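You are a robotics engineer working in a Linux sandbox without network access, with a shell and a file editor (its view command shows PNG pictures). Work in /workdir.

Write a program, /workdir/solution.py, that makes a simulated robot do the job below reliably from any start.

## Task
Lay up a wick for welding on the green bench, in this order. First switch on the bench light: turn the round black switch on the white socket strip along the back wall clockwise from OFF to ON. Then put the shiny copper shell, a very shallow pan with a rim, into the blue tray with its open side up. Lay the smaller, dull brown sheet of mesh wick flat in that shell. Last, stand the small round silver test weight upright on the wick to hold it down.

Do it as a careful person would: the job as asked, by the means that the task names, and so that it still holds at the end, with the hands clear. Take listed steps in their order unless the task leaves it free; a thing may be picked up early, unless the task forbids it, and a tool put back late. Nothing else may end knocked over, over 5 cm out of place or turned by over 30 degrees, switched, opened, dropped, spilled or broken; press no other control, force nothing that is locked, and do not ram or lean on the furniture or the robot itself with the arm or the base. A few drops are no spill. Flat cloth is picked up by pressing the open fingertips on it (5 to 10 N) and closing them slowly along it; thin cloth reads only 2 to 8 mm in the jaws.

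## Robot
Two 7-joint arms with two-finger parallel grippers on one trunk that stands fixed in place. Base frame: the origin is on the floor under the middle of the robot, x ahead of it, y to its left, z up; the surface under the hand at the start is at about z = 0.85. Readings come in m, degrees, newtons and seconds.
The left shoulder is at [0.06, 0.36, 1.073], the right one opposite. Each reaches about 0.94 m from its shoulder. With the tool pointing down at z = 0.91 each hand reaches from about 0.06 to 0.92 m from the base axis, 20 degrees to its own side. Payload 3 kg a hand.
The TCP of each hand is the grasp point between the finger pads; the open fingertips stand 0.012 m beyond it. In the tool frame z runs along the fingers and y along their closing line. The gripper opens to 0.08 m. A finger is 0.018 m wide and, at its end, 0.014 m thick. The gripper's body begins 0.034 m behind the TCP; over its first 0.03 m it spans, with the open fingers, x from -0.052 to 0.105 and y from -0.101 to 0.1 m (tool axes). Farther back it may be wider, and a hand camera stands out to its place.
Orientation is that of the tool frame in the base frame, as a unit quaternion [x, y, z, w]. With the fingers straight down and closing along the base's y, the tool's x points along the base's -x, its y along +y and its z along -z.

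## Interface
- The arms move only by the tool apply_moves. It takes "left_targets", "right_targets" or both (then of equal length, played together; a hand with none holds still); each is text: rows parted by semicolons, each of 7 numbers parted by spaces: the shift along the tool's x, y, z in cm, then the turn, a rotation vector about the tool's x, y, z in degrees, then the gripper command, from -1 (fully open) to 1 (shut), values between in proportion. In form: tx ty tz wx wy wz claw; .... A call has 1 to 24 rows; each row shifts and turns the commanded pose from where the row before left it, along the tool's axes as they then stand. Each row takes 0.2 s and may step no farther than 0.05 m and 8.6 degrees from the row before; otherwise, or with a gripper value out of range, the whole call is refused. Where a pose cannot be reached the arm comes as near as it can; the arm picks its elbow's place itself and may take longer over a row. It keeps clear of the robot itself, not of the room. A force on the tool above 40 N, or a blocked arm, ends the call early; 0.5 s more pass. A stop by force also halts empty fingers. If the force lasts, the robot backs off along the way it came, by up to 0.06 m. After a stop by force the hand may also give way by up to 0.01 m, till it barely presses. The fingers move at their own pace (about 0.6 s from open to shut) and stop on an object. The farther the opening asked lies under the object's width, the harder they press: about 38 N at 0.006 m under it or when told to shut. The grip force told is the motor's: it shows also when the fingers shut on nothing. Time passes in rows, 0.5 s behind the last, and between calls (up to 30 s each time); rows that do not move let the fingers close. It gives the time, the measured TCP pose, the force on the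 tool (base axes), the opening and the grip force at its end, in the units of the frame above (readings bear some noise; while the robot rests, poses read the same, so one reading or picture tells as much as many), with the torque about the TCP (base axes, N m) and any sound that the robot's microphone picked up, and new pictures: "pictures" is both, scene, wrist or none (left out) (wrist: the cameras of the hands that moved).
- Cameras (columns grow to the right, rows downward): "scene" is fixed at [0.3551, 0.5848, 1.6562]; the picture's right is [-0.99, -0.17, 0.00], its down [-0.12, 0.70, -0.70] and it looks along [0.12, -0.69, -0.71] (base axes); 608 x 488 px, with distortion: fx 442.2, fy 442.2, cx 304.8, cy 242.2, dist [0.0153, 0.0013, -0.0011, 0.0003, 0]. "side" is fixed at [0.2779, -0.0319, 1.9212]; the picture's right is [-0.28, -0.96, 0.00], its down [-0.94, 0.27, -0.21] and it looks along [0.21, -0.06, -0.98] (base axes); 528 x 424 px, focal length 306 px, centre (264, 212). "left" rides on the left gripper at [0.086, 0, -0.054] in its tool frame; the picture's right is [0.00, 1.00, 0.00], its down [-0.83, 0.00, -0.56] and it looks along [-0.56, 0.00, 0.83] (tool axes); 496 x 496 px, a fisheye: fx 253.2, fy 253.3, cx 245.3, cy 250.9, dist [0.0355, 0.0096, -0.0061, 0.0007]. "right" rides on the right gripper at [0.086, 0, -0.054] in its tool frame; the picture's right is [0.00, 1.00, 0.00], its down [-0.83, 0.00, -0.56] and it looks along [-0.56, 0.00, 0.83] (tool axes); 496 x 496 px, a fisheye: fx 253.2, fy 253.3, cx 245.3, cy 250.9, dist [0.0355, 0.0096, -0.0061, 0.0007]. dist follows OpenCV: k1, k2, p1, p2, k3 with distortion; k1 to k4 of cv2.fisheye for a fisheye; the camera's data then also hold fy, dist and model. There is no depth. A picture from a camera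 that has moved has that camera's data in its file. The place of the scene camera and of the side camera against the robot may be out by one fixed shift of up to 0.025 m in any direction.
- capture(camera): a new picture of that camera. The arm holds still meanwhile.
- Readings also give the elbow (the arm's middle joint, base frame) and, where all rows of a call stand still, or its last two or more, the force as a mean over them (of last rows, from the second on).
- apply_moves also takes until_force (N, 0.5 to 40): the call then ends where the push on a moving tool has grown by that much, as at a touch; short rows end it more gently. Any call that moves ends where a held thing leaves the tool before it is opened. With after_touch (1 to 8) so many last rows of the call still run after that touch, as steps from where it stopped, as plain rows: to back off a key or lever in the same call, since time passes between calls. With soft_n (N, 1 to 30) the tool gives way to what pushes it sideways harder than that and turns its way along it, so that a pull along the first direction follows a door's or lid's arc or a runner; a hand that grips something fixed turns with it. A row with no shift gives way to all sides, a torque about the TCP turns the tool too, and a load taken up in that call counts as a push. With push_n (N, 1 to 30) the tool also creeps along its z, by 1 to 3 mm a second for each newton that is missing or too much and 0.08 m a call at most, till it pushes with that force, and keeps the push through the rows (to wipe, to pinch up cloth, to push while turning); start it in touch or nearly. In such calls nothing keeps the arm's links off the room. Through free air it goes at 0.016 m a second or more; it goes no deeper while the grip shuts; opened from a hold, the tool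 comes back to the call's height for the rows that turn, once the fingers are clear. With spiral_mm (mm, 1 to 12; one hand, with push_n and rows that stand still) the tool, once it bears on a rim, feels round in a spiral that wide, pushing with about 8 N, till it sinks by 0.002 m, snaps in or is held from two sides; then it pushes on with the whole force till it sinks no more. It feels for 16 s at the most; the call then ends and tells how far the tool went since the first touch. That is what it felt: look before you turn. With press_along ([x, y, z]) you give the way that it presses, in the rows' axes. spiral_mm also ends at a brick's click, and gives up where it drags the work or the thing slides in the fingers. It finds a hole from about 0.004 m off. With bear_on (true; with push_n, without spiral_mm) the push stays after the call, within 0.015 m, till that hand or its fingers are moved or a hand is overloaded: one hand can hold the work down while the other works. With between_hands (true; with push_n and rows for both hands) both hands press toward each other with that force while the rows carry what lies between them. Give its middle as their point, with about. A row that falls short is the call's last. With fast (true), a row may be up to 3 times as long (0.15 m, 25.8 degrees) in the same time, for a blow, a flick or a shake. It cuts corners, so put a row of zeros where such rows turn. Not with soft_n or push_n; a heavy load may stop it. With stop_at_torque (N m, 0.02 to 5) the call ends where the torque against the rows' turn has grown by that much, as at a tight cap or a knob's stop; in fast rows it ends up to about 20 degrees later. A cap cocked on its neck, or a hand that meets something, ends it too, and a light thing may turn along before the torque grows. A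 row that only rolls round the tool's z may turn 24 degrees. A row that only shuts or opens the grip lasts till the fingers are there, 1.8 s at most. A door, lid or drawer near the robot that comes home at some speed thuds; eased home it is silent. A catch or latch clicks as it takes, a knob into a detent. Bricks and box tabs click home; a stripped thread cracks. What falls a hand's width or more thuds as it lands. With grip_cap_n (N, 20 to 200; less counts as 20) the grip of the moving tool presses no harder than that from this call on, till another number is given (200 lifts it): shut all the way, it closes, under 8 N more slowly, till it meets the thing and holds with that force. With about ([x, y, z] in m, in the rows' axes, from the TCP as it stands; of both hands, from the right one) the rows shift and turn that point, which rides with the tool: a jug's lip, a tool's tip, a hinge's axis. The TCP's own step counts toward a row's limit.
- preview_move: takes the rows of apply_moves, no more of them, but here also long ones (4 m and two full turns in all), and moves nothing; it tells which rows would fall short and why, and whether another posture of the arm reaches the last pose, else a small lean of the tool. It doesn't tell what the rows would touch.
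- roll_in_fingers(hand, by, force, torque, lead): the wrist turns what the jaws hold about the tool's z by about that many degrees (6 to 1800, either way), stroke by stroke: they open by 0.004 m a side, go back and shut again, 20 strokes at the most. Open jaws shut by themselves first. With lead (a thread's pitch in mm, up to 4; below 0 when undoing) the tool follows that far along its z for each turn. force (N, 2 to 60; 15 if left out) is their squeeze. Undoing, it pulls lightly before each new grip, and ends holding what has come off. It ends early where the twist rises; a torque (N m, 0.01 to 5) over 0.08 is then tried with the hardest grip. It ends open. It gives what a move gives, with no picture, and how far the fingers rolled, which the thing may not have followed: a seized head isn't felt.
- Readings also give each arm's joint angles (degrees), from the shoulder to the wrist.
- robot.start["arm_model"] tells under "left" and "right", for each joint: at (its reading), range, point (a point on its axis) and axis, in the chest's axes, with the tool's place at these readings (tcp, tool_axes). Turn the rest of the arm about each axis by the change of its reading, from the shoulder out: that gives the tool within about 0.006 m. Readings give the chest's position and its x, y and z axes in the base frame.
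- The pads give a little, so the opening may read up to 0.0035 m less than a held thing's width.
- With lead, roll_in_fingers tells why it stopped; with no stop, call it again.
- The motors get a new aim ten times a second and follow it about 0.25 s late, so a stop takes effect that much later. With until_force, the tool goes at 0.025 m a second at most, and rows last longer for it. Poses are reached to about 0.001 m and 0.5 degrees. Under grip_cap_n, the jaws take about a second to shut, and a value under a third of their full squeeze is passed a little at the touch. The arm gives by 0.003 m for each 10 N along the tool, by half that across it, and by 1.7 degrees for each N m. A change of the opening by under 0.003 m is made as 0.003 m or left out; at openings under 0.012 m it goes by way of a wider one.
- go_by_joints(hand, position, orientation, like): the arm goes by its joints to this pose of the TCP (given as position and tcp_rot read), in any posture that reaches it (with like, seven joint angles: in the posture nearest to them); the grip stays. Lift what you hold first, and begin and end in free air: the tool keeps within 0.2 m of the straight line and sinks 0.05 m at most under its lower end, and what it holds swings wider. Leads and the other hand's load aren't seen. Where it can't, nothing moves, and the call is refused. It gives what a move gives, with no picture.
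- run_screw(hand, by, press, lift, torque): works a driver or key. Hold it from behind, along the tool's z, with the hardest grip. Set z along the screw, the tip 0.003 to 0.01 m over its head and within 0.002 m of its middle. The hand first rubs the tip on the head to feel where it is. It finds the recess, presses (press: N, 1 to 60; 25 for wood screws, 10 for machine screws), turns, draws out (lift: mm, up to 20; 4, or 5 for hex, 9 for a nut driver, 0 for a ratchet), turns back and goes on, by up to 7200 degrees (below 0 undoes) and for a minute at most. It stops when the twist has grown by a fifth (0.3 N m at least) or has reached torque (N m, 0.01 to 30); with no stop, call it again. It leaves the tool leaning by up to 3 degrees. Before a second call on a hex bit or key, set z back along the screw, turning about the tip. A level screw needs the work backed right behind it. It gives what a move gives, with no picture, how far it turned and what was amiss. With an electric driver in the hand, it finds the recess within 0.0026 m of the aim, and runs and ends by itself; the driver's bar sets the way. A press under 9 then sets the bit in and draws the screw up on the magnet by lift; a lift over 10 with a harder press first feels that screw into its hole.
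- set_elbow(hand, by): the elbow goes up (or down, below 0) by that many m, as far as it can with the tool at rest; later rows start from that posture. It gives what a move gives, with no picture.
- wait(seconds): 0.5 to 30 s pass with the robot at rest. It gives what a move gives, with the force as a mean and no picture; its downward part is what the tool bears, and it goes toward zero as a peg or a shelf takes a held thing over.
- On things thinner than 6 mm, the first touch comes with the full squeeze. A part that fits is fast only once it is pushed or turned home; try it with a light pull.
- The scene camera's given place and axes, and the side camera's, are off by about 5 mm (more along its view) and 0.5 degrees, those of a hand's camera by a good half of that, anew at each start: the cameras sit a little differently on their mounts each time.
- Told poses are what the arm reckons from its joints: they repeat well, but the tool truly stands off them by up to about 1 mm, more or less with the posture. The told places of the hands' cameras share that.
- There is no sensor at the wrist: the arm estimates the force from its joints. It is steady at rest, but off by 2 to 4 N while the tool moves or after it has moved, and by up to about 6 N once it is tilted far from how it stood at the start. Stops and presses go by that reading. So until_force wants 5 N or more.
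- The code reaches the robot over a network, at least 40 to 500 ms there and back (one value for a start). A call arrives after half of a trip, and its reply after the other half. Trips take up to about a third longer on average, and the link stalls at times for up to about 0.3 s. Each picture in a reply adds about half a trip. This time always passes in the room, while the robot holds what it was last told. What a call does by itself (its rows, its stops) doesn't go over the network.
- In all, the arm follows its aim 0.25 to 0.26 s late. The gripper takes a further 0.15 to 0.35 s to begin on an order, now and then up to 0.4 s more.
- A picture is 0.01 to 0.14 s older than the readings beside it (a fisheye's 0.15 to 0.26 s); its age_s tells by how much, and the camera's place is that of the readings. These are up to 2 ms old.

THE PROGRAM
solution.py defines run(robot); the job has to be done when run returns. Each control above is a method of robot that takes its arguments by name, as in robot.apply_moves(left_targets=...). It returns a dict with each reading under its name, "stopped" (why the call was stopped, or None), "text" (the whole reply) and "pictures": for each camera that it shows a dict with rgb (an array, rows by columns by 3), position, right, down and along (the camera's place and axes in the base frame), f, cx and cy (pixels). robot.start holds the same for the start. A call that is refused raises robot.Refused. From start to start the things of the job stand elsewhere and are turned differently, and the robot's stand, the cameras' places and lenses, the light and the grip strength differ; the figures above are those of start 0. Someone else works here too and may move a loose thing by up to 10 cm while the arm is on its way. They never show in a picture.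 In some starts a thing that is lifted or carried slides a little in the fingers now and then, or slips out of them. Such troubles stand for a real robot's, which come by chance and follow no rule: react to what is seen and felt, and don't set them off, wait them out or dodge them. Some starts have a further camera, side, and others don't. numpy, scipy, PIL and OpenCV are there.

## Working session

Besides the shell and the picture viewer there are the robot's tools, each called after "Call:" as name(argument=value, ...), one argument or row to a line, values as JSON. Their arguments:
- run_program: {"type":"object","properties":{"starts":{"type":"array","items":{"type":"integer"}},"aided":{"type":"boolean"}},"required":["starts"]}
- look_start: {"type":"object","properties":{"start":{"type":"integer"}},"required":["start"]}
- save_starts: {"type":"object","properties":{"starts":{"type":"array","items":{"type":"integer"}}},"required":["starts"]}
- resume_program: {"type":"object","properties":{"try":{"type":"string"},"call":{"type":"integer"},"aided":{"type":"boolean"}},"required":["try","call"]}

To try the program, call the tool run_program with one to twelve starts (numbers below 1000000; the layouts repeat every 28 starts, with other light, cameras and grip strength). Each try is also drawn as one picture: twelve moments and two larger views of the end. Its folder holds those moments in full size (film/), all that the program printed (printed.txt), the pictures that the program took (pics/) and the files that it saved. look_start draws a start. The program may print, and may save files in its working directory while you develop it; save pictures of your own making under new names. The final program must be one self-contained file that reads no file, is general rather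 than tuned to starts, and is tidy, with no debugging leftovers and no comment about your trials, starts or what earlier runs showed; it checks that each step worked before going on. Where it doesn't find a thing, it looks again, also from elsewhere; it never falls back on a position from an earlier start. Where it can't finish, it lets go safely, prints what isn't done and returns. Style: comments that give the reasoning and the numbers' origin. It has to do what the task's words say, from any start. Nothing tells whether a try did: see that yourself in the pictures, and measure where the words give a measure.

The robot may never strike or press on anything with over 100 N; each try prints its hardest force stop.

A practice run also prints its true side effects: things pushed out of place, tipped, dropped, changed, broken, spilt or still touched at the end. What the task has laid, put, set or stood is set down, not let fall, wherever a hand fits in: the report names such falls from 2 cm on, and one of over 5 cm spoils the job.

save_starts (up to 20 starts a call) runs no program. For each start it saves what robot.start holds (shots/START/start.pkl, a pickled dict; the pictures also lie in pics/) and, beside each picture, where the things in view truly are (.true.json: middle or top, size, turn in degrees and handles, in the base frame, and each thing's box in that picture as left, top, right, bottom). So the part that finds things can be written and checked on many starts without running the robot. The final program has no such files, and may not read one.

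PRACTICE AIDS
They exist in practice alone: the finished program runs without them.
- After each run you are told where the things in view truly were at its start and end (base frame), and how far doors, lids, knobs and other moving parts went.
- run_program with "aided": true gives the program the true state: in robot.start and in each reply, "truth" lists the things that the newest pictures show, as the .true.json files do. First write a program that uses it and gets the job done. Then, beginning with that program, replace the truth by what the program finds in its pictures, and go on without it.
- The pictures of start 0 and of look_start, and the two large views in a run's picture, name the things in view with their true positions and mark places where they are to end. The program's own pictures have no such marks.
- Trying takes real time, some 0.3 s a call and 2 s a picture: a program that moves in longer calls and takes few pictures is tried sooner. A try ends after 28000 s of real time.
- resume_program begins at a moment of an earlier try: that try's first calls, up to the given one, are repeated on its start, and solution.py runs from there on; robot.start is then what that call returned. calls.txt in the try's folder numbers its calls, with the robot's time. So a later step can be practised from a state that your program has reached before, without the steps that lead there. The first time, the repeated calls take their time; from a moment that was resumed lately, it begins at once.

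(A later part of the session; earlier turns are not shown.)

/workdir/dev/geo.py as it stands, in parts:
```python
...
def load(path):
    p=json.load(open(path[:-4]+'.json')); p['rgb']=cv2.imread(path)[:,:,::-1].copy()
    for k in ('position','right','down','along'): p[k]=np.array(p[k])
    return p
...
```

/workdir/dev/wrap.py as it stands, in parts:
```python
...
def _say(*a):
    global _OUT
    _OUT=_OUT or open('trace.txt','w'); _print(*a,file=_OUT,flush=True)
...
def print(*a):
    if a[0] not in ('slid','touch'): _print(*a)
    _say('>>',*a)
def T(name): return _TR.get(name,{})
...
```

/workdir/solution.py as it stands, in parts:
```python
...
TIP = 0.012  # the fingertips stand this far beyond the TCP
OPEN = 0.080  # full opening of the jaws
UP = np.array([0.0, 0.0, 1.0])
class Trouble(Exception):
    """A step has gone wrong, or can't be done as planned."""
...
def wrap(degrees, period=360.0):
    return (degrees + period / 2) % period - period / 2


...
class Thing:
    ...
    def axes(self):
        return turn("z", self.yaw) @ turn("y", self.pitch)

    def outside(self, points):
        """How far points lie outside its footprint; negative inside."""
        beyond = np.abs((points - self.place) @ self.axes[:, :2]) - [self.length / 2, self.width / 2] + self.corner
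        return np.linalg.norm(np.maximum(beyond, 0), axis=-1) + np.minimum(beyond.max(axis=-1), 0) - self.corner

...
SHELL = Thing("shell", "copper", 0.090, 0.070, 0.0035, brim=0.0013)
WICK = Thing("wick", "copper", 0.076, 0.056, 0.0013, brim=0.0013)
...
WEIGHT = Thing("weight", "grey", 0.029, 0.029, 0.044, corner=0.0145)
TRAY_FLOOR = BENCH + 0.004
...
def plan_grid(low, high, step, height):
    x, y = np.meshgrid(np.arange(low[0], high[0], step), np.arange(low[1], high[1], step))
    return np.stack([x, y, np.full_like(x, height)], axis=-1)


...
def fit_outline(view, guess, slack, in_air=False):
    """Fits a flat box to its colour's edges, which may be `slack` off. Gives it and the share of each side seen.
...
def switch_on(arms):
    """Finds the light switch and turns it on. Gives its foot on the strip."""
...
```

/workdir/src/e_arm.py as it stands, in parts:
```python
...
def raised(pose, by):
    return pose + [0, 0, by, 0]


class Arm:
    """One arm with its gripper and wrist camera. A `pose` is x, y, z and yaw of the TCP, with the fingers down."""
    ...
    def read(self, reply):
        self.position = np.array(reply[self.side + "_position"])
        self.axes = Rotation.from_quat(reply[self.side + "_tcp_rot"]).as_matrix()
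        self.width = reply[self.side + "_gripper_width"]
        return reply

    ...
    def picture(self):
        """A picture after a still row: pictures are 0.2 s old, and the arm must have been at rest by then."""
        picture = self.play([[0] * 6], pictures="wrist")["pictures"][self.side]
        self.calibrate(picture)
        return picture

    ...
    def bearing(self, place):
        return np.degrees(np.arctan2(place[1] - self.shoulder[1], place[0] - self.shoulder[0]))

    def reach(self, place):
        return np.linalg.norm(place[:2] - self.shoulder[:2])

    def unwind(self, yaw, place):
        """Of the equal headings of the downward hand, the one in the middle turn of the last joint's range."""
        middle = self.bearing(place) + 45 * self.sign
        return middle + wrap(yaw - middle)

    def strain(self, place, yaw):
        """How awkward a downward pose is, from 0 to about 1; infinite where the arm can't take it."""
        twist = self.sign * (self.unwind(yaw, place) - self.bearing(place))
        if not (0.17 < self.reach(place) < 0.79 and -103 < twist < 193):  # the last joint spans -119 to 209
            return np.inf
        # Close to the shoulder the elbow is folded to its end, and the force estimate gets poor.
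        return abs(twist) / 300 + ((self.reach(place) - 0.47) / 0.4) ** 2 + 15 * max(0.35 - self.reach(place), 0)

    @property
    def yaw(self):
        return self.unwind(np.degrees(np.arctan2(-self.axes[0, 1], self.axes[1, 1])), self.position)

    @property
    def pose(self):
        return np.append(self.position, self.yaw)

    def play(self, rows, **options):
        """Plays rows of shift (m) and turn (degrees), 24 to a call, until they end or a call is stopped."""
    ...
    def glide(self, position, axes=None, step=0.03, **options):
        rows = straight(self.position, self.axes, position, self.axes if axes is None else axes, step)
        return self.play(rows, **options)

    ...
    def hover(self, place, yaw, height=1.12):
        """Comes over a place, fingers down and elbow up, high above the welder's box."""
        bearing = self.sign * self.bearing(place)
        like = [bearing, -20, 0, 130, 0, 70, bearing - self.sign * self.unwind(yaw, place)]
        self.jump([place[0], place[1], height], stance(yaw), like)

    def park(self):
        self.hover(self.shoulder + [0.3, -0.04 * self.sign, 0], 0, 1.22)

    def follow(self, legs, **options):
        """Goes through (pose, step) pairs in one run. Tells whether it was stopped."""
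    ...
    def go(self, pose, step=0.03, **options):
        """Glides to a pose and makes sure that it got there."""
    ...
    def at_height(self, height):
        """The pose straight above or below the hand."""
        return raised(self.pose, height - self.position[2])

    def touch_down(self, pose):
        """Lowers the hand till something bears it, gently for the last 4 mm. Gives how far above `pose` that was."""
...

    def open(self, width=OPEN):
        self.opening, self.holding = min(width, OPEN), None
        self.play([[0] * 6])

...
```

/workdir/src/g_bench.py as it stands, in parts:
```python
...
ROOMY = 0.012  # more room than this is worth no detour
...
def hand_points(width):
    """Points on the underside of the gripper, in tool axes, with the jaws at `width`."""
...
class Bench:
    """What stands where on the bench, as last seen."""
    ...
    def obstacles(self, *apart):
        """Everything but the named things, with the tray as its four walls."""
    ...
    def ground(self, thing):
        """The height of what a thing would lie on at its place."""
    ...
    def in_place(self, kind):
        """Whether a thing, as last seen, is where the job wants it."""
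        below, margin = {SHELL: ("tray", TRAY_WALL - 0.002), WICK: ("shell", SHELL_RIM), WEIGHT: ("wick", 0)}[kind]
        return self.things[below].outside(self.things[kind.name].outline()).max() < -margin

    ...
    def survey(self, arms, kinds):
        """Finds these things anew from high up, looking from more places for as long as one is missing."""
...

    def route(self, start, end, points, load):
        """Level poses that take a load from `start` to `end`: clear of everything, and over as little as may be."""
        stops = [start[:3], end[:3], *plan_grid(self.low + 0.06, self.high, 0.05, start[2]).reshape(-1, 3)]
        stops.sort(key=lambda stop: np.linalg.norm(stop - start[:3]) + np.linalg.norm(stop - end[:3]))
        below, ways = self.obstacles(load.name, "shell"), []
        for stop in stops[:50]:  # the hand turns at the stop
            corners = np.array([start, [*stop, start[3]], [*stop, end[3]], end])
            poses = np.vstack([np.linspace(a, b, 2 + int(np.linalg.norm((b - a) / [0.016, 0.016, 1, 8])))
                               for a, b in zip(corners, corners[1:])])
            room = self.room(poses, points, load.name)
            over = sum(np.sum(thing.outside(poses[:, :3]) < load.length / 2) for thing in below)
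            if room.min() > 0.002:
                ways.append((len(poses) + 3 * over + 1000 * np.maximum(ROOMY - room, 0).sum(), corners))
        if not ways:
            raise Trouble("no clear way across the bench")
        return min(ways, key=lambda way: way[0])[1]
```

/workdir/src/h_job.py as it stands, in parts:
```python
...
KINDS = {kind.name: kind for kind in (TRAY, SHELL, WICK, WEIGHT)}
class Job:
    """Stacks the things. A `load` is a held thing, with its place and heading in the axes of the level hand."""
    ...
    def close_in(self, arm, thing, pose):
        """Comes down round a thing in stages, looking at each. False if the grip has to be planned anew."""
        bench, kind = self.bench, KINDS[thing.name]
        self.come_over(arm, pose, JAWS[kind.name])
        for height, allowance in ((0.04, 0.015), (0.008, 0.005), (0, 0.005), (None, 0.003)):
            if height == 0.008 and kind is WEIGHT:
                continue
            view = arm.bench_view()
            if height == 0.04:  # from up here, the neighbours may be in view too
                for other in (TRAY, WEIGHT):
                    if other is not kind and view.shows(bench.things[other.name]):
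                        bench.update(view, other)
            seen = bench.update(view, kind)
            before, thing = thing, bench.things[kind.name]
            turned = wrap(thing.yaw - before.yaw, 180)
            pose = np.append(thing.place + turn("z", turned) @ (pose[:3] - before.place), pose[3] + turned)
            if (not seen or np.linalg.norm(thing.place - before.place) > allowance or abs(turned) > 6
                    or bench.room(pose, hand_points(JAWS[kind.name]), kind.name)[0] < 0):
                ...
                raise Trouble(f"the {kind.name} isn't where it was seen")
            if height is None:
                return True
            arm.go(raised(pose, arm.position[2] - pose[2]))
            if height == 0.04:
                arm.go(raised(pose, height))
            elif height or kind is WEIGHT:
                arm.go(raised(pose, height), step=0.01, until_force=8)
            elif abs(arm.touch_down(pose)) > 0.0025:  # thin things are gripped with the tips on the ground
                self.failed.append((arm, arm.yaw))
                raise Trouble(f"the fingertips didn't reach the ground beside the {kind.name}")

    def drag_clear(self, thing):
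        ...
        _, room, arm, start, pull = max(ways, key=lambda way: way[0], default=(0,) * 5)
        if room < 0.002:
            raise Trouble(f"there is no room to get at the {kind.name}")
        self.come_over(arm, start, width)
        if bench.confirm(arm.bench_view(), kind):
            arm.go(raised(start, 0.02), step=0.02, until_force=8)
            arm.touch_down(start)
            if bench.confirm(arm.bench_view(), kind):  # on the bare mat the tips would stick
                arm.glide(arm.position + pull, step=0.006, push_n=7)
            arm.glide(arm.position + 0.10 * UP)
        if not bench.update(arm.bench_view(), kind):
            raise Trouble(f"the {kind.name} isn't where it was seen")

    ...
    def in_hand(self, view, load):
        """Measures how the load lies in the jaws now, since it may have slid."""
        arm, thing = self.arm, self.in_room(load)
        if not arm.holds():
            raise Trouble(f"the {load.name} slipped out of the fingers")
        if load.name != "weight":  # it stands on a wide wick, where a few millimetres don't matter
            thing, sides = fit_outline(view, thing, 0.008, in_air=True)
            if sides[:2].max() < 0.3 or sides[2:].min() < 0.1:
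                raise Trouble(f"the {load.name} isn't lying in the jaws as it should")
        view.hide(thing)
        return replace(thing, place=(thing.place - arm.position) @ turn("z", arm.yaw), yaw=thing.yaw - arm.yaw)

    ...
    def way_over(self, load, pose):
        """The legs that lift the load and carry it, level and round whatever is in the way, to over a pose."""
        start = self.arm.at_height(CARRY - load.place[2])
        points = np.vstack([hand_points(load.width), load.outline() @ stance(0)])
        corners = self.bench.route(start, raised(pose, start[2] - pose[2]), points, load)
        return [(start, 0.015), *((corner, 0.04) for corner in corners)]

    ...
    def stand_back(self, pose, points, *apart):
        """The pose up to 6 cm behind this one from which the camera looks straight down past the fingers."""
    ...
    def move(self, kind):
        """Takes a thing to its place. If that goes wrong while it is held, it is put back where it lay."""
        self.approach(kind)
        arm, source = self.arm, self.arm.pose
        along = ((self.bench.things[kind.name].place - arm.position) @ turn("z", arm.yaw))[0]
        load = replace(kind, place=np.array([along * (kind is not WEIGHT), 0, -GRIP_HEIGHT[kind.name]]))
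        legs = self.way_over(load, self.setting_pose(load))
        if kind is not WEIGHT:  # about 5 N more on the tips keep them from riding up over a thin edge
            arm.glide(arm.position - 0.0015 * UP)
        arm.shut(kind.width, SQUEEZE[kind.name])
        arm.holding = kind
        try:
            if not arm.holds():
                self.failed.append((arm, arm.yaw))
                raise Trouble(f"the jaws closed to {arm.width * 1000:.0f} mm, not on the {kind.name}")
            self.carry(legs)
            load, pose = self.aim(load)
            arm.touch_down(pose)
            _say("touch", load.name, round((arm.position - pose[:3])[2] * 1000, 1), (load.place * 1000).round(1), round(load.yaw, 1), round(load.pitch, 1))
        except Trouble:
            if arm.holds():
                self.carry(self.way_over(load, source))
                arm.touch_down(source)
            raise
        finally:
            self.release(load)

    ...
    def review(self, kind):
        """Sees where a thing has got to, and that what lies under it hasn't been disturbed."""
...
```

View /workdir/dev/m.png

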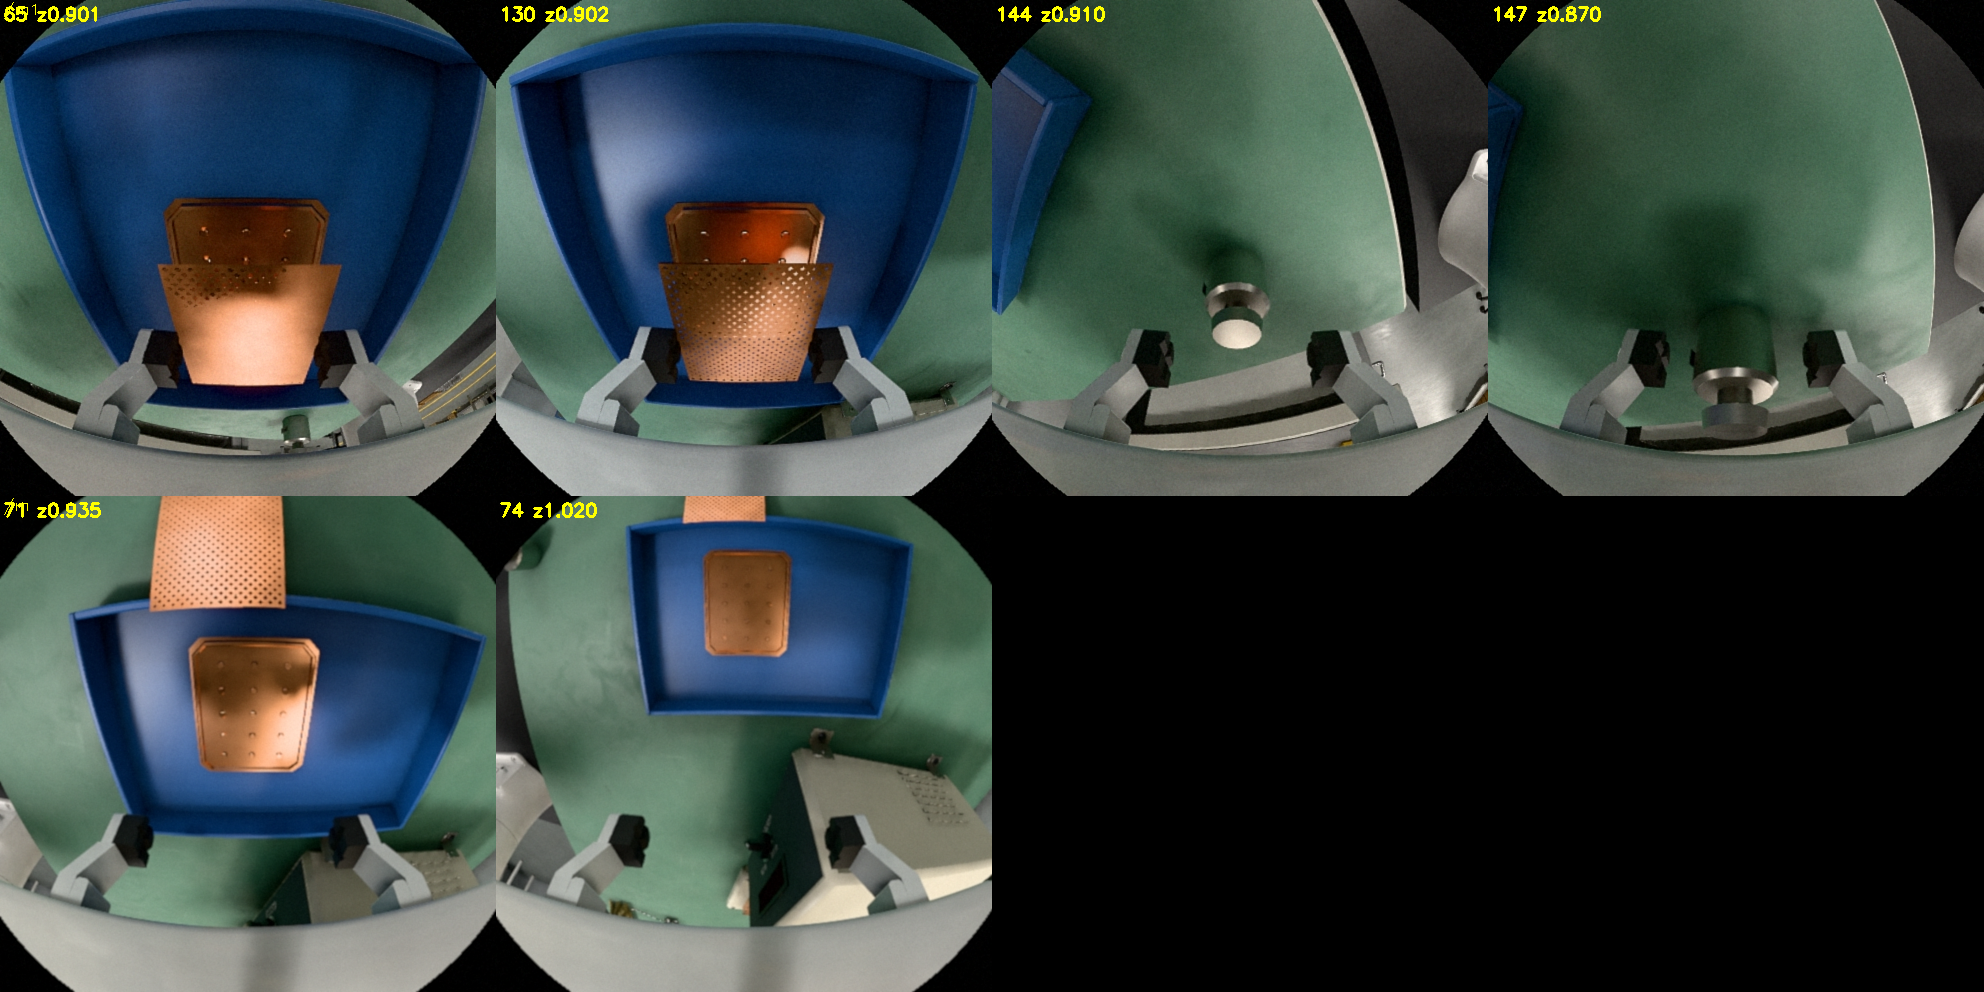

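```bash
cd /workdir && python3 - <<'E'
p='src/e_arm.py'; s=open(p).read()
s=s.replace("+ 15 * max(0.35","+ 8 * max(0.35")
s=s.replace("self.hover(self.shoulder + [0.3, -0.04 * self.sign, 0], 0, 1.22)","self.hover(self.shoulder + [0.25, -0.18 * self.sign, 0], -20 * self.sign, 1.22)")
s=s.replace('''    def open(self, width=OPEN):''','''    def seat_tips(self, pose):
        """Rests both fingertips on the ground. A slant of 0.15 degrees lets the higher one ride over the wick.

        They aren't pressed down, since the pads would then catch on the mat as they close.
        """
        for _ in range(5):
            height = self.touch_down(pose)
            if abs(np.degrees(self.axes[2, 1])) < 0.08:
                break
        return height

    def open(self, width=OPEN):''')
open(p,'w').write(s)

p='src/g_bench.py'; s=open(p).read()
a=s.index('    def route(self')
s=s[:a]+'''    def route(self, arm, start, end, points, load):
        """Level poses that take a load from `start` to `end`: clear of everything, and over as little as may be."""
        stops = [start[:3], end[:3], *plan_grid(self.low + 0.04, self.high, 0.05, start[2]).reshape(-1, 3)]
        stops.sort(key=lambda stop: np.linalg.norm(stop - start[:3]) + np.linalg.norm(stop - end[:3]))
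        below, ways = self.obstacles(load.name, "shell"), []
        for stop in stops:  # the hand turns at the stop
            corners = np.array([start, [*stop, start[3]], [*stop, end[3]], end])
            if not all(arm.can_take(corner) for corner in corners[1:3]):
                continue
            poses = np.vstack([np.linspace(a, b, 2 + int(np.linalg.norm((b - a) / [0.016, 0.016, 1, 8])))
                               for a, b in zip(corners, corners[1:])])
            room = self.room(poses, points, load.name)
            over = sum(np.sum(thing.outside(poses[:, :3]) < load.length / 2) for thing in below)
            if room.min() > 0.002:
                ways.append((len(poses) + 3 * over + 1000 * np.maximum(ROOMY - room, 0).sum(), corners))
            if len(ways) == 25:
                break
        if not ways:
            raise Trouble("no clear way across the bench")
        return min(ways, key=lambda way: way[0])[1]


'''
open(p,'w').write(s)
p='src/e_arm.py'; s=open(p).read()
a=s.index('    def strain(self'); b=s.index('    @property\n    def yaw')
s=s[:a]+'''    def can_take(self, pose):
        twist = self.sign * (pose[3] - self.bearing(pose))  # the last joint gives it from -119 to 209
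        return 0.17 < self.reach(pose) < 0.79 and -108 < twist < 198

    def strain(self, place, yaw):
        """How awkward a downward pose is, from 0 to about 1; infinite where the arm can't take it."""
        yaw, reach = self.unwind(yaw, place), self.reach(place)
        if not all(self.can_take([*place[:3], yaw + spare]) for spare in (-5, 5)):
            return np.inf
        # Close to the shoulder the elbow is folded to its end, and the force estimate gets poor.
        return abs(yaw - self.bearing(place)) / 300 + ((reach - 0.47) / 0.4) ** 2 + 8 * max(0.35 - reach, 0)

'''+s[b:]
s=s.replace("return np.linalg.norm(place[:2] - self.shoulder[:2])","return np.hypot(place[0] - self.shoulder[0], place[1] - self.shoulder[1])")
open(p,'w').write(s)

p='src/h_job.py'; s=open(p).read()
s=s.replace("self.bench.route(start,","self.bench.route(self.arm, start,")
s=s.replace('''        if kind is not WEIGHT:  # about 5 N more on the tips keep them from riding up over a thin edge
            arm.glide(arm.position - 0.0015 * UP)
''','')
s=s.replace("elif abs(arm.touch_down(pose)) > 0.0025","elif abs(arm.seat_tips(pose)) > 0.0025")
s=s.replace('''            if height == 0.008 and kind is WEIGHT:
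                continue
''','''            if height == 0.008 and kind is WEIGHT:
                continue
            if height is None and kind is WEIGHT:  # between the fingers its top is seen edge-on
                return True
''')
s=s.replace('''            thing, sides = fit_outline(view, thing, 0.008, in_air=True)
            if sides[:2].max() < 0.3 or sides[2:].min() < 0.1:
                raise Trouble(f"the {load.name} isn't lying in the jaws as it should")
''','''            fitted, sides = fit_outline(view, thing, 0.008, in_air=True)
            if sides[:2].max() > 0.3 and sides[2:].min() > 0.1:
                thing = fitted
''')
s=s.replace("step=0.006, push_n=7)","step=0.006, push_n=5)")
open(p,'w').write(s)
E
cat > dev/x_slide.py <<'E'

def _tt(name,kind):
    t=T(name); return replace(kind,place=np.array([*t['centre'][:2],t['foot_top_z'][0]]),yaw=t['yaw'])
def run(robot):
    arms = [Arm(robot, "left"), Arm(robot, "right")]
    bench = Bench(switch_on(arms)); bench.survey(arms, KINDS.values()); job = Job(arms, bench)
    for kind in (SHELL,WICK):
        for _ in range(3):
            try: job.move(kind)
            except Trouble as t: print(t)
            job.review(kind)
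            if bench.in_place(kind): break
    arm=job.arm; rng=np.random.default_rng(int(abs(arm.position[0])*1e6))
    def rel():
        s,w=_tt('clean shell',SHELL),_tt('mesh wick',WICK)
        return s,w,f"{((w.place-s.place)@s.axes*1000).round(1)} y{wrap(w.yaw-s.yaw,180):.0f} t{T('mesh wick')['tilt']} shell {(s.place[:2]*1000).round()} {s.yaw}"
    if rel()[1].place[2]<0.853: return
    for size in (0.004,0.008,0.015,0.002,0.03,0.006,0.05,0.0):
        s,w,txt=rel(); yaw=arm.yaw+wrap(w.yaw-arm.yaw,180)
        a=rng.uniform(0,6.28); d=np.array([np.cos(a),0.6*np.sin(a),0])*size; dyaw=rng.uniform(-1,1)*min(size*700,15)
        arm.opening=0.016
        start=np.array([*w.place[:2],TRAY_FLOOR+0.0048+TIP,yaw]); arm.go(raised(start,0.03))
        h=arm.touch_down(start)
        end=np.append(s.place[:2]+(s.axes@d)[:2],[arm.position[2],yaw+wrap(s.yaw+dyaw-w.yaw,180)])
        st=arm.follow([(end,0.004)],push_n=4)
        arm.opening=OPEN; arm.glide(arm.position+0.01*UP,step=0.005)
        over=np.array([*s.place[:2],0.905,arm.yaw+wrap(s.yaw-arm.yaw,180)])
        arm.go(arm.at_height(0.905)); arm.go(job.stand_back(over,hand_points(OPEN))); arm.picture()
        arm.go(job.stand_back(raised(over,0.03),hand_points(OPEN))); arm.picture()
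        arm.go(raised(over,0.03)); arm.picture()
        _say('RES want',(d[:2]*1000).round(1),round(dyaw),'h',round(h*1000,1),'got',rel()[2],st or '')
E
cat src/[a-y]_*.py dev/x_slide.py dev/wrap.py > solution.py; python3 -c "import solution"
```

```text
(no output)
```

Call:
run_program(
  starts=[14,15,16,17,18,19,20,22],
  aided=true,
)

```text
start 14: the program ran to its end; ended at 375 s after 197 calls; force stops 0; side effects: clean shell was let fall 3 cm into its place; picture: runs/017_start14/film.png
truly, at the start (base frame, m): wick bench light switch middle [0.929, -0.07, 1.05], turned to 0.0 degrees (shut 0.0, open 90.0); clean shell middle [0.463, -0.381, 0.852], turned 10.0 degrees; wick tray top [0.465, 0.123, 0.854], turned -106.0 degrees; mesh wick middle [0.285, -0.134, 0.851], turned 90.0 degrees; test weight middle [0.434, -0.07, 0.872], turned 177.0 degrees; spot welder ram middle [0.635, -0.5, 1.049], slid to -0.0 (shut 0.0, open 0.04); spot welder lever middle [0.673, -0.551, 1.172], turned to -0.0 degrees (shut 0.0, open 75.0); spot welder power switch middle [0.548, -0.27, 0.91], turned to 0.0 degrees (shut 0.0, open 90.0); mesh roll middle [0.76, 0.07, 1.6], turned -91.0 degrees; wick tray middle [0.465, 0.123, 0.864], turned -106.0 degrees; mesh roll middle [0.76, -0.034, 1.6], turned -90.0 degrees
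truly, at the end (base frame, m): wick bench light switch middle [0.929, -0.07, 1.05], turned to 90.0 degrees (shut 0.0, open 90.0); clean shell middle [0.469, 0.121, 0.856], turned -16.0 degrees; wick tray top [0.468, 0.123, 0.854], turned -106.0 degrees; mesh wick middle [0.471, 0.122, 0.858], turned 164.0 degrees; test weight middle [0.434, -0.07, 0.872], turned 177.0 degrees; wick tray middle [0.468, 0.123, 0.864], turned -106.0 degrees; wick bench shells drawer middle [0.437, -0.026, 0.638], slid to 0.0 (shut 0.0, open 0.384); spot welder lever middle [0.673, -0.551, 1.172], turned to -0.0 degrees (shut 0.0, open 75.0); spot welder ram middle [0.635, -0.5, 1.049], slid to -0.0 (shut 0.0, open 0.04); spot welder power switch middle [0.548, -0.27, 0.91], turned to 0.0 degrees (shut 0.0, open 90.0); hand brush middle [0.29, -0.861, 0.889], turned 90.0 degrees
truly, parts that move: wick bench light switch turns from 0 (shut) to 90 (open) degrees: 0 at the start, 0 to 90 on the way, 90 at the end; spot welder ram slides from 0 (shut) to 40 (open) mm: -0 at the start, -0 to -0 on the way, -0 at the end; spot welder lever turns from 0 (shut) to 75 (open) degrees: -0 at the start, -0 to -0 on the way, -0 at the end; spot welder power switch turns from 0 (shut) to 90 (open) degrees: 0 at the start, 0 to 0 on the way, 0 at the end; wick bench shells drawer slides from 0 (shut) to 384 (open) mm: 0 at the start, 0 to 0 on the way, 0 at the end
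the shell slipped out of the fingers
the shell slipped out of the fingers
the shell slipped out of the fingers

start 15: the program ran to its end; ended at 277 s after 178 calls; force stops 0; side effects: none; picture: runs/017_start15/film.png
truly, at the start (base frame, m): wick bench light switch middle [0.929, -0.02, 1.05], turned to 0.0 degrees (shut 0.0, open 90.0); clean shell middle [0.277, -0.155, 0.852], turned 100.0 degrees; wick tray top [0.487, 0.16, 0.854], turned 167.0 degrees; mesh wick middle [0.329, -0.054, 0.851], turned 44.0 degrees; test weight middle [0.323, 0.024, 0.872], turned 168.0 degrees; spot welder lever middle [0.673, -0.501, 1.172], turned to -0.0 degrees (shut 0.0, open 75.0); spot welder ram middle [0.635, -0.45, 1.049], slid to -0.0 (shut 0.0, open 0.04); spot welder power switch middle [0.548, -0.22, 0.91], turned to 0.0 degrees (shut 0.0, open 90.0); wick tray middle [0.487, 0.16, 0.864], turned 167.0 degrees
truly, at the end (base frame, m): wick bench light switch middle [0.929, -0.02, 1.05], turned to 90.0 degrees (shut 0.0, open 90.0); clean shell middle [0.487, 0.17, 0.856], turned 77.0 degrees; wick tray top [0.488, 0.169, 0.854], turned 167.0 degrees; mesh wick middle [0.485, 0.172, 0.858], turned 78.0 degrees; test weight middle [0.374, 0.018, 0.872], turned 169.0 degrees; wick tray middle [0.488, 0.169, 0.864], turned 167.0 degrees; wick bench shells drawer middle [0.437, 0.024, 0.638], slid to 0.0 (shut 0.0, open 0.384); spot welder lever middle [0.673, -0.501, 1.172], turned to -0.0 degrees (shut 0.0, open 75.0); spot welder ram middle [0.635, -0.45, 1.049], slid to -0.0 (shut 0.0, open 0.04); hand brush middle [0.29, -0.811, 0.889], turned 90.0 degrees; spot welder power switch middle [0.548, -0.22, 0.91], turned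 to 0.0 degrees (shut 0.0, open 90.0); powder spoon middle [0.39, -0.73, 0.857], turned -10.0 degrees
truly, parts that move: wick bench light switch turns from 0 (shut) to 90 (open) degrees: 0 at the start, 0 to 90 on the way, 90 at the end; spot welder lever turns from 0 (shut) to 75 (open) degrees: -0 at the start, -0 to -0 on the way, -0 at the end; spot welder ram slides from 0 (shut) to 40 (open) mm: -0 at the start, -0 to -0 on the way, -0 at the end; spot welder power switch turns from 0 (shut) to 90 (open) degrees: 0 at the start, 0 to 0 on the way, 0 at the end; wick bench shells drawer slides from 0 (shut) to 384 (open) mm: 0 at the start, 0 to 0 on the way, 0 at the end; wick bench powder drawer slides from 0 (shut) to 384 (open) mm: 0 at the start, 0 to 0 on the way, 0 at the end
the jaws closed to 44 mm, not on the wick

start 16: the program ran to its end; ended at 256 s after 161 calls; force stops 0; side effects: none; picture: runs/017_start16/film.png
truly, at the start (base frame, m): wick bench light switch middle [0.929, -0.02, 1.05], turned to 0.0 degrees (shut 0.0, open 90.0); clean shell middle [0.434, -0.219, 0.852], turned -64.0 degrees; wick tray top [0.44, 0.011, 0.854], turned 108.0 degrees; mesh wick middle [0.271, 0.063, 0.851], turned 60.0 degrees; test weight middle [0.321, 0.2, 0.872], turned 84.0 degrees; spot welder ram middle [0.635, -0.45, 1.049], slid to -0.0 (shut 0.0, open 0.04); spot welder lever middle [0.674, -0.501, 1.172], turned to -0.0 degrees (shut 0.0, open 75.0); spot welder power switch middle [0.548, -0.22, 0.91], turned to 0.0 degrees (shut 0.0, open 90.0); wick tray middle [0.44, 0.011, 0.864], turned 108.0 degrees; powder can middle [0.764, -0.199, 1.574], turned -88.0 degrees
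truly, at the end (base frame, m): wick bench light switch middle [0.929, -0.02, 1.05], turned to 90.0 degrees (shut 0.0, open 90.0); clean shell middle [0.448, 0.014, 0.856], turned -73.0 degrees; wick tray top [0.45, 0.014, 0.854], turned 107.0 degrees; mesh wick middle [0.448, 0.015, 0.858], turned 106.0 degrees; test weight middle [0.321, 0.2, 0.872], turned 84.0 degrees; wick tray middle [0.45, 0.014, 0.864], turned 107.0 degrees; spot welder power switch middle [0.548, -0.22, 0.91], turned to 0.0 degrees (shut 0.0, open 90.0); wick bench shells drawer middle [0.437, 0.024, 0.638], slid to 0.0 (shut 0.0, open 0.384); contact thermometer middle [0.375, 0.764, 0.862], turned 70.0 degrees
truly, parts that move: wick bench light switch turns from 0 (shut) to 90 (open) degrees: 0 at the start, 0 to 90 on the way, 90 at the end; spot welder ram slides from 0 (shut) to 40 (open) mm: -0 at the start, -0 to -0 on the way, -0 at the end; spot welder lever turns from 0 (shut) to 75 (open) degrees: -0 at the start, -0 to -0 on the way, -0 at the end; spot welder power switch turns from 0 (shut) to 90 (open) degrees: 0 at the start, 0 to 0 on the way, 0 at the end; wick bench shells drawer slides from 0 (shut) to 384 (open) mm: 0 at the start, 0 to 0 on the way, 0 at the end; wick bench powder drawer slides from 0 (shut) to 384 (open) mm: 0 at the start, 0 to 0 on the way, 0 at the end

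start 17: the program ran to its end; ended at 351 s after 200 calls; force stops 0; side effects: none; picture: runs/017_start17/film.png
truly, at the start (base frame, m): wick bench light switch middle [0.929, -0.02, 1.05], turned to 0.0 degrees (shut 0.0, open 90.0); clean shell middle [0.423, -0.336, 0.852], turned -178.0 degrees; wick tray top [0.454, 0.216, 0.854], turned -168.0 degrees; mesh wick middle [0.366, -0.106, 0.851], turned -7.0 degrees; test weight middle [0.242, -0.04, 0.872], turned 173.0 degrees; spot welder lever middle [0.673, -0.501, 1.172], turned to -0.0 degrees (shut 0.0, open 75.0); spot welder ram middle [0.635, -0.45, 1.049], slid to -0.0 (shut 0.0, open 0.04); spot welder power switch middle [0.548, -0.22, 0.91], turned to 0.0 degrees (shut 0.0, open 90.0); powder can middle [0.764, -0.199, 1.574], turned -88.0 degrees; wick tray middle [0.454, 0.216, 0.864], turned -168.0 degrees
truly, at the end (base frame, m): wick bench light switch middle [0.929, -0.02, 1.05], turned to 90.0 degrees (shut 0.0, open 90.0); clean shell middle [0.454, 0.215, 0.856], turned -168.0 degrees; wick tray top [0.454, 0.216, 0.854], turned -168.0 degrees; mesh wick middle [0.45, 0.214, 0.858], turned 12.0 degrees; test weight middle [0.242, -0.04, 0.872], turned 173.0 degrees; wick tray middle [0.454, 0.216, 0.864], turned -168.0 degrees; wick bench shells drawer middle [0.437, 0.024, 0.638], slid to 0.0 (shut 0.0, open 0.384); spot welder lever middle [0.673, -0.501, 1.172], turned to -0.0 degrees (shut 0.0, open 75.0); spot welder ram middle [0.635, -0.45, 1.049], slid to -0.0 (shut 0.0, open 0.04); hand brush middle [0.29, -0.811, 0.889], turned 90.0 degrees; powder spoon middle [0.39, -0.73, 0.857], turned -10.0 degrees; spot welder power switch middle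 [0.548, -0.22, 0.91], turned to 0.0 degrees (shut 0.0, open 90.0)
truly, parts that move: wick bench light switch turns from 0 (shut) to 90 (open) degrees: 0 at the start, 0 to 90 on the way, 90 at the end; spot welder lever turns from 0 (shut) to 75 (open) degrees: -0 at the start, -0 to -0 on the way, -0 at the end; spot welder ram slides from 0 (shut) to 40 (open) mm: -0 at the start, -0 to -0 on the way, -0 at the end; spot welder power switch turns from 0 (shut) to 90 (open) degrees: 0 at the start, 0 to 0 on the way, 0 at the end; wick bench shells drawer slides from 0 (shut) to 384 (open) mm: 0 at the start, 0 to 0 on the way, 0 at the end
the shell slipped out of the fingers

start 18: the program ran to its end; ended at 304 s after 176 calls; force stops 1, the hardest at 40 N; side effects: none; picture: runs/017_start18/film.png
truly, at the start (base frame, m): wick bench light switch middle [0.929, -0.07, 1.05], turned to 0.0 degrees (shut 0.0, open 90.0); clean shell middle [0.342, -0.387, 0.852], turned -129.0 degrees; wick tray top [0.469, 0.029, 0.854], turned 115.0 degrees; mesh wick middle [0.357, -0.218, 0.851], turned -98.0 degrees; test weight middle [0.304, 0.139, 0.872], turned 173.0 degrees; spot welder ram middle [0.635, -0.5, 1.049], slid to -0.0 (shut 0.0, open 0.04); spot welder power switch middle [0.548, -0.27, 0.91], turned to 0.0 degrees (shut 0.0, open 90.0); spot welder lever middle [0.673, -0.551, 1.172], turned to -0.0 degrees (shut 0.0, open 75.0); powder can middle [0.765, -0.369, 1.574], turned -92.0 degrees; wick tray middle [0.469, 0.029, 0.864], turned 115.0 degrees
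truly, at the end (base frame, m): wick bench light switch middle [0.929, -0.07, 1.05], turned to 90.0 degrees (shut 0.0, open 90.0); clean shell middle [0.465, 0.026, 0.856], turned -155.0 degrees; wick tray top [0.465, 0.027, 0.854], turned 115.0 degrees; mesh wick middle [0.463, 0.025, 0.858], turned -156.0 degrees; test weight middle [0.304, 0.139, 0.872], turned 173.0 degrees; wick tray middle [0.465, 0.027, 0.864], turned 115.0 degrees; wick bench shells drawer middle [0.437, -0.026, 0.638], slid to 0.0 (shut 0.0, open 0.384); spot welder power switch middle [0.548, -0.27, 0.91], turned to 0.0 degrees (shut 0.0, open 90.0); spot welder lever middle [0.673, -0.551, 1.172], turned to -0.0 degrees (shut 0.0, open 75.0); spot welder ram middle [0.635, -0.5, 1.049], slid to -0.0 (shut 0.0, open 0.04); hand brush middle [0.29, -0.861, 0.889], turned 90.0 degrees; powder spoon middle [0.39, -0.78, 0.857], turned -10.0 degrees
truly, parts that move: wick bench light switch turns from 0 (shut) to 90 (open) degrees: 0 at the start, 0 to 90 on the way, 90 at the end; spot welder ram slides from 0 (shut) to 40 (open) mm: -0 at the start, -0 to -0 on the way, -0 at the end; spot welder power switch turns from 0 (shut) to 90 (open) degrees: 0 at the start, 0 to 0 on the way, 0 at the end; spot welder lever turns from 0 (shut) to 75 (open) degrees: -0 at the start, -0 to -0 on the way, -0 at the end; wick bench shells drawer slides from 0 (shut) to 384 (open) mm: 0 at the start, 0 to 0 on the way, 0 at the end
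the jaws closed to 65 mm, not on the wick

start 19: the program ran to its end; ended at 259 s after 170 calls; force stops 0; side effects: none; picture: runs/017_start19/film.png
truly, at the start (base frame, m): wick bench light switch middle [0.929, -0.07, 1.05], turned to 0.0 degrees (shut 0.0, open 90.0); clean shell middle [0.439, -0.323, 0.852], turned 14.0 degrees; wick tray top [0.505, 0.052, 0.854], turned -122.0 degrees; mesh wick middle [0.321, 0.04, 0.851], turned 14.0 degrees; test weight middle [0.298, 0.17, 0.872], turned -73.0 degrees; spot welder ram middle [0.635, -0.5, 1.049], slid to -0.0 (shut 0.0, open 0.04); spot welder lever middle [0.673, -0.551, 1.172], turned to -0.0 degrees (shut 0.0, open 75.0); spot welder power switch middle [0.548, -0.27, 0.91], turned to 0.0 degrees (shut 0.0, open 90.0)
truly, at the end (base frame, m): wick bench light switch middle [0.929, -0.07, 1.05], turned to 90.0 degrees (shut 0.0, open 90.0); clean shell middle [0.505, 0.054, 0.856], turned -32.0 degrees; wick tray top [0.505, 0.052, 0.854], turned -122.0 degrees; mesh wick middle [0.505, 0.051, 0.858], turned -32.0 degrees; test weight middle [0.298, 0.17, 0.872], turned -73.0 degrees; wick tray middle [0.505, 0.052, 0.864], turned -122.0 degrees; wick bench shells drawer middle [0.437, -0.026, 0.638], slid to 0.0 (shut 0.0, open 0.384); spot welder power switch middle [0.548, -0.27, 0.91], turned to 0.0 degrees (shut 0.0, open 90.0); spot welder lever middle [0.673, -0.551, 1.172], turned to -0.0 degrees (shut 0.0, open 75.0); spot welder ram middle [0.635, -0.5, 1.049], slid to -0.0 (shut 0.0, open 0.04); hand brush middle [0.29, -0.861, 0.889], turned 90.0 degrees
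truly, parts that move: wick bench light switch turns from 0 (shut) to 90 (open) degrees: 0 at the start, 0 to 90 on the way, 90 at the end; spot welder ram slides from 0 (shut) to 40 (open) mm: -0 at the start, -0 to -0 on the way, -0 at the end; spot welder lever turns from 0 (shut) to 75 (open) degrees: -0 at the start, -0 to -0 on the way, -0 at the end; spot welder power switch turns from 0 (shut) to 90 (open) degrees: 0 at the start, 0 to 0 on the way, 0 at the end; wick bench shells drawer slides from 0 (shut) to 384 (open) mm: 0 at the start, 0 to 0 on the way, 0 at the end

start 20: the program ran to its end; ended at 358 s after 202 calls; force stops 0; side effects: none; picture: runs/017_start20/film.png
truly, at the start (base frame, m): wick bench light switch middle [0.929, -0.07, 1.05], turned to 0.0 degrees (shut 0.0, open 90.0); clean shell middle [0.343, -0.42, 0.852], turned 67.0 degrees; wick tray top [0.5, -0.049, 0.855], turned -80.0 degrees; mesh wick middle [0.324, -0.175, 0.851], turned 134.0 degrees; test weight middle [0.391, 0.186, 0.872], turned 91.0 degrees; spot welder ram middle [0.635, -0.5, 1.049], slid to -0.0 (shut 0.0, open 0.04); spot welder power switch middle [0.548, -0.27, 0.91], turned to 0.0 degrees (shut 0.0, open 90.0); spot welder lever middle [0.674, -0.551, 1.172], turned to -0.0 degrees (shut 0.0, open 75.0); wick tray middle [0.5, -0.049, 0.865], turned -80.0 degrees
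truly, at the end (base frame, m): wick bench light switch middle [0.929, -0.07, 1.05], turned to 90.0 degrees (shut 0.0, open 90.0); clean shell middle [0.484, -0.031, 0.857], turned 10.0 degrees; wick tray top [0.5, -0.049, 0.855], turned -80.0 degrees; mesh wick middle [0.486, -0.035, 0.859], turned -170.0 degrees; test weight middle [0.391, 0.186, 0.872], turned 91.0 degrees; wick tray middle [0.5, -0.049, 0.865], turned -80.0 degrees; spot welder power switch middle [0.548, -0.27, 0.91], turned to 0.0 degrees (shut 0.0, open 90.0); wick bench shells drawer middle [0.437, -0.026, 0.638], slid to 0.0 (shut 0.0, open 0.384); spot welder lever middle [0.674, -0.551, 1.172], turned to -0.0 degrees (shut 0.0, open 75.0); spot welder ram middle [0.635, -0.5, 1.049], slid to -0.0 (shut 0.0, open 0.04); hand brush middle [0.29, -0.861, 0.889], turned 90.0 degrees
truly, parts that move: wick bench light switch turns from 0 (shut) to 90 (open) degrees: 0 at the start, 0 to 90 on the way, 90 at the end; spot welder ram slides from 0 (shut) to 40 (open) mm: -0 at the start, -0 to -0 on the way, -0 at the end; spot welder power switch turns from 0 (shut) to 90 (open) degrees: 0 at the start, 0 to 0 on the way, 0 at the end; spot welder lever turns from 0 (shut) to 75 (open) degrees: -0 at the start, -0 to -0 on the way, -0 at the end; wick bench shells drawer slides from 0 (shut) to 384 (open) mm: 0 at the start, 0 to 0 on the way, 0 at the end
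the jaws closed to 44 mm, not on the wick
the jaws closed to 44 mm, not on the wick

start 22: the program ran to its end; ended at 211 s after 130 calls; force stops 0; side effects: clean shell was let fall 2 cm into its place; picture: runs/017_start22/film.png
truly, at the start (base frame, m): wick bench light switch middle [0.929, -0.02, 1.05], turned to 0.0 degrees (shut 0.0, open 90.0); clean shell middle [0.314, -0.087, 0.852], turned -90.0 degrees; wick tray top [0.471, -0.147, 0.854], turned 83.0 degrees; mesh wick middle [0.474, 0.199, 0.851], turned -152.0 degrees; test weight middle [0.358, 0.213, 0.872], turned -43.0 degrees; spot welder lever middle [0.673, -0.501, 1.172], turned to -0.0 degrees (shut 0.0, open 75.0); spot welder ram middle [0.635, -0.45, 1.049], slid to -0.0 (shut 0.0, open 0.04); powder can middle [0.765, -0.319, 1.574], turned -92.0 degrees; powder can middle [0.764, -0.199, 1.574], turned -88.0 degrees; spot welder power switch middle [0.548, -0.22, 0.91], turned to 0.0 degrees (shut 0.0, open 90.0); mesh roll middle [0.76, -0.092, 1.6], turned -87.0 degrees
truly, at the end (base frame, m): wick bench light switch middle [0.929, -0.02, 1.05], turned to 90.0 degrees (shut 0.0, open 90.0); clean shell middle [0.353, -0.099, 0.866], turned 173.0 degrees; wick tray top [0.471, -0.147, 0.854], turned 83.0 degrees; mesh wick middle [0.474, 0.199, 0.851], turned -152.0 degrees; test weight middle [0.358, 0.213, 0.872], turned -43.0 degrees; spot welder lever middle [0.673, -0.501, 1.172], turned to -0.0 degrees (shut 0.0, open 75.0); wick bench shells drawer middle [0.437, 0.024, 0.638], slid to 0.0 (shut 0.0, open 0.384); spot welder ram middle [0.635, -0.45, 1.049], slid to -0.0 (shut 0.0, open 0.04); wick tray middle [0.471, -0.147, 0.864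], turned 83.0 degrees; hand brush middle [0.29, -0.811, 0.889], turned 90.0 degrees; powder spoon middle [0.39, -0.73, 0.857], turned -10.0 degrees; spot welder power switch middle [0.548, -0.22, 0.91], turned to 0.0 degrees (shut 0.0, open 90.0)
truly, parts that move: wick bench light switch turns from 0 (shut) to 90 (open) degrees: 0 at the start, 0 to 90 on the way, 90 at the end; spot welder lever turns from 0 (shut) to 75 (open) degrees: -0 at the start, -0 to -0 on the way, -0 at the end; spot welder ram slides from 0 (shut) to 40 (open) mm: -0 at the start, -0 to -0 on the way, -0 at the end; spot welder power switch turns from 0 (shut) to 90 (open) degrees: 0 at the start, 0 to 0 on the way, 0 at the end; wick bench shells drawer slides from 0 (shut) to 384 (open) mm: 0 at the start, 0 to 0 on the way, 0 at the end
the shell slipped out of the fingers
the shell isn't where it was seen
the shell isn't where it was seen
there is no room to set the wick down
there is no room to set the wick down
there is no room to set the wick down
```

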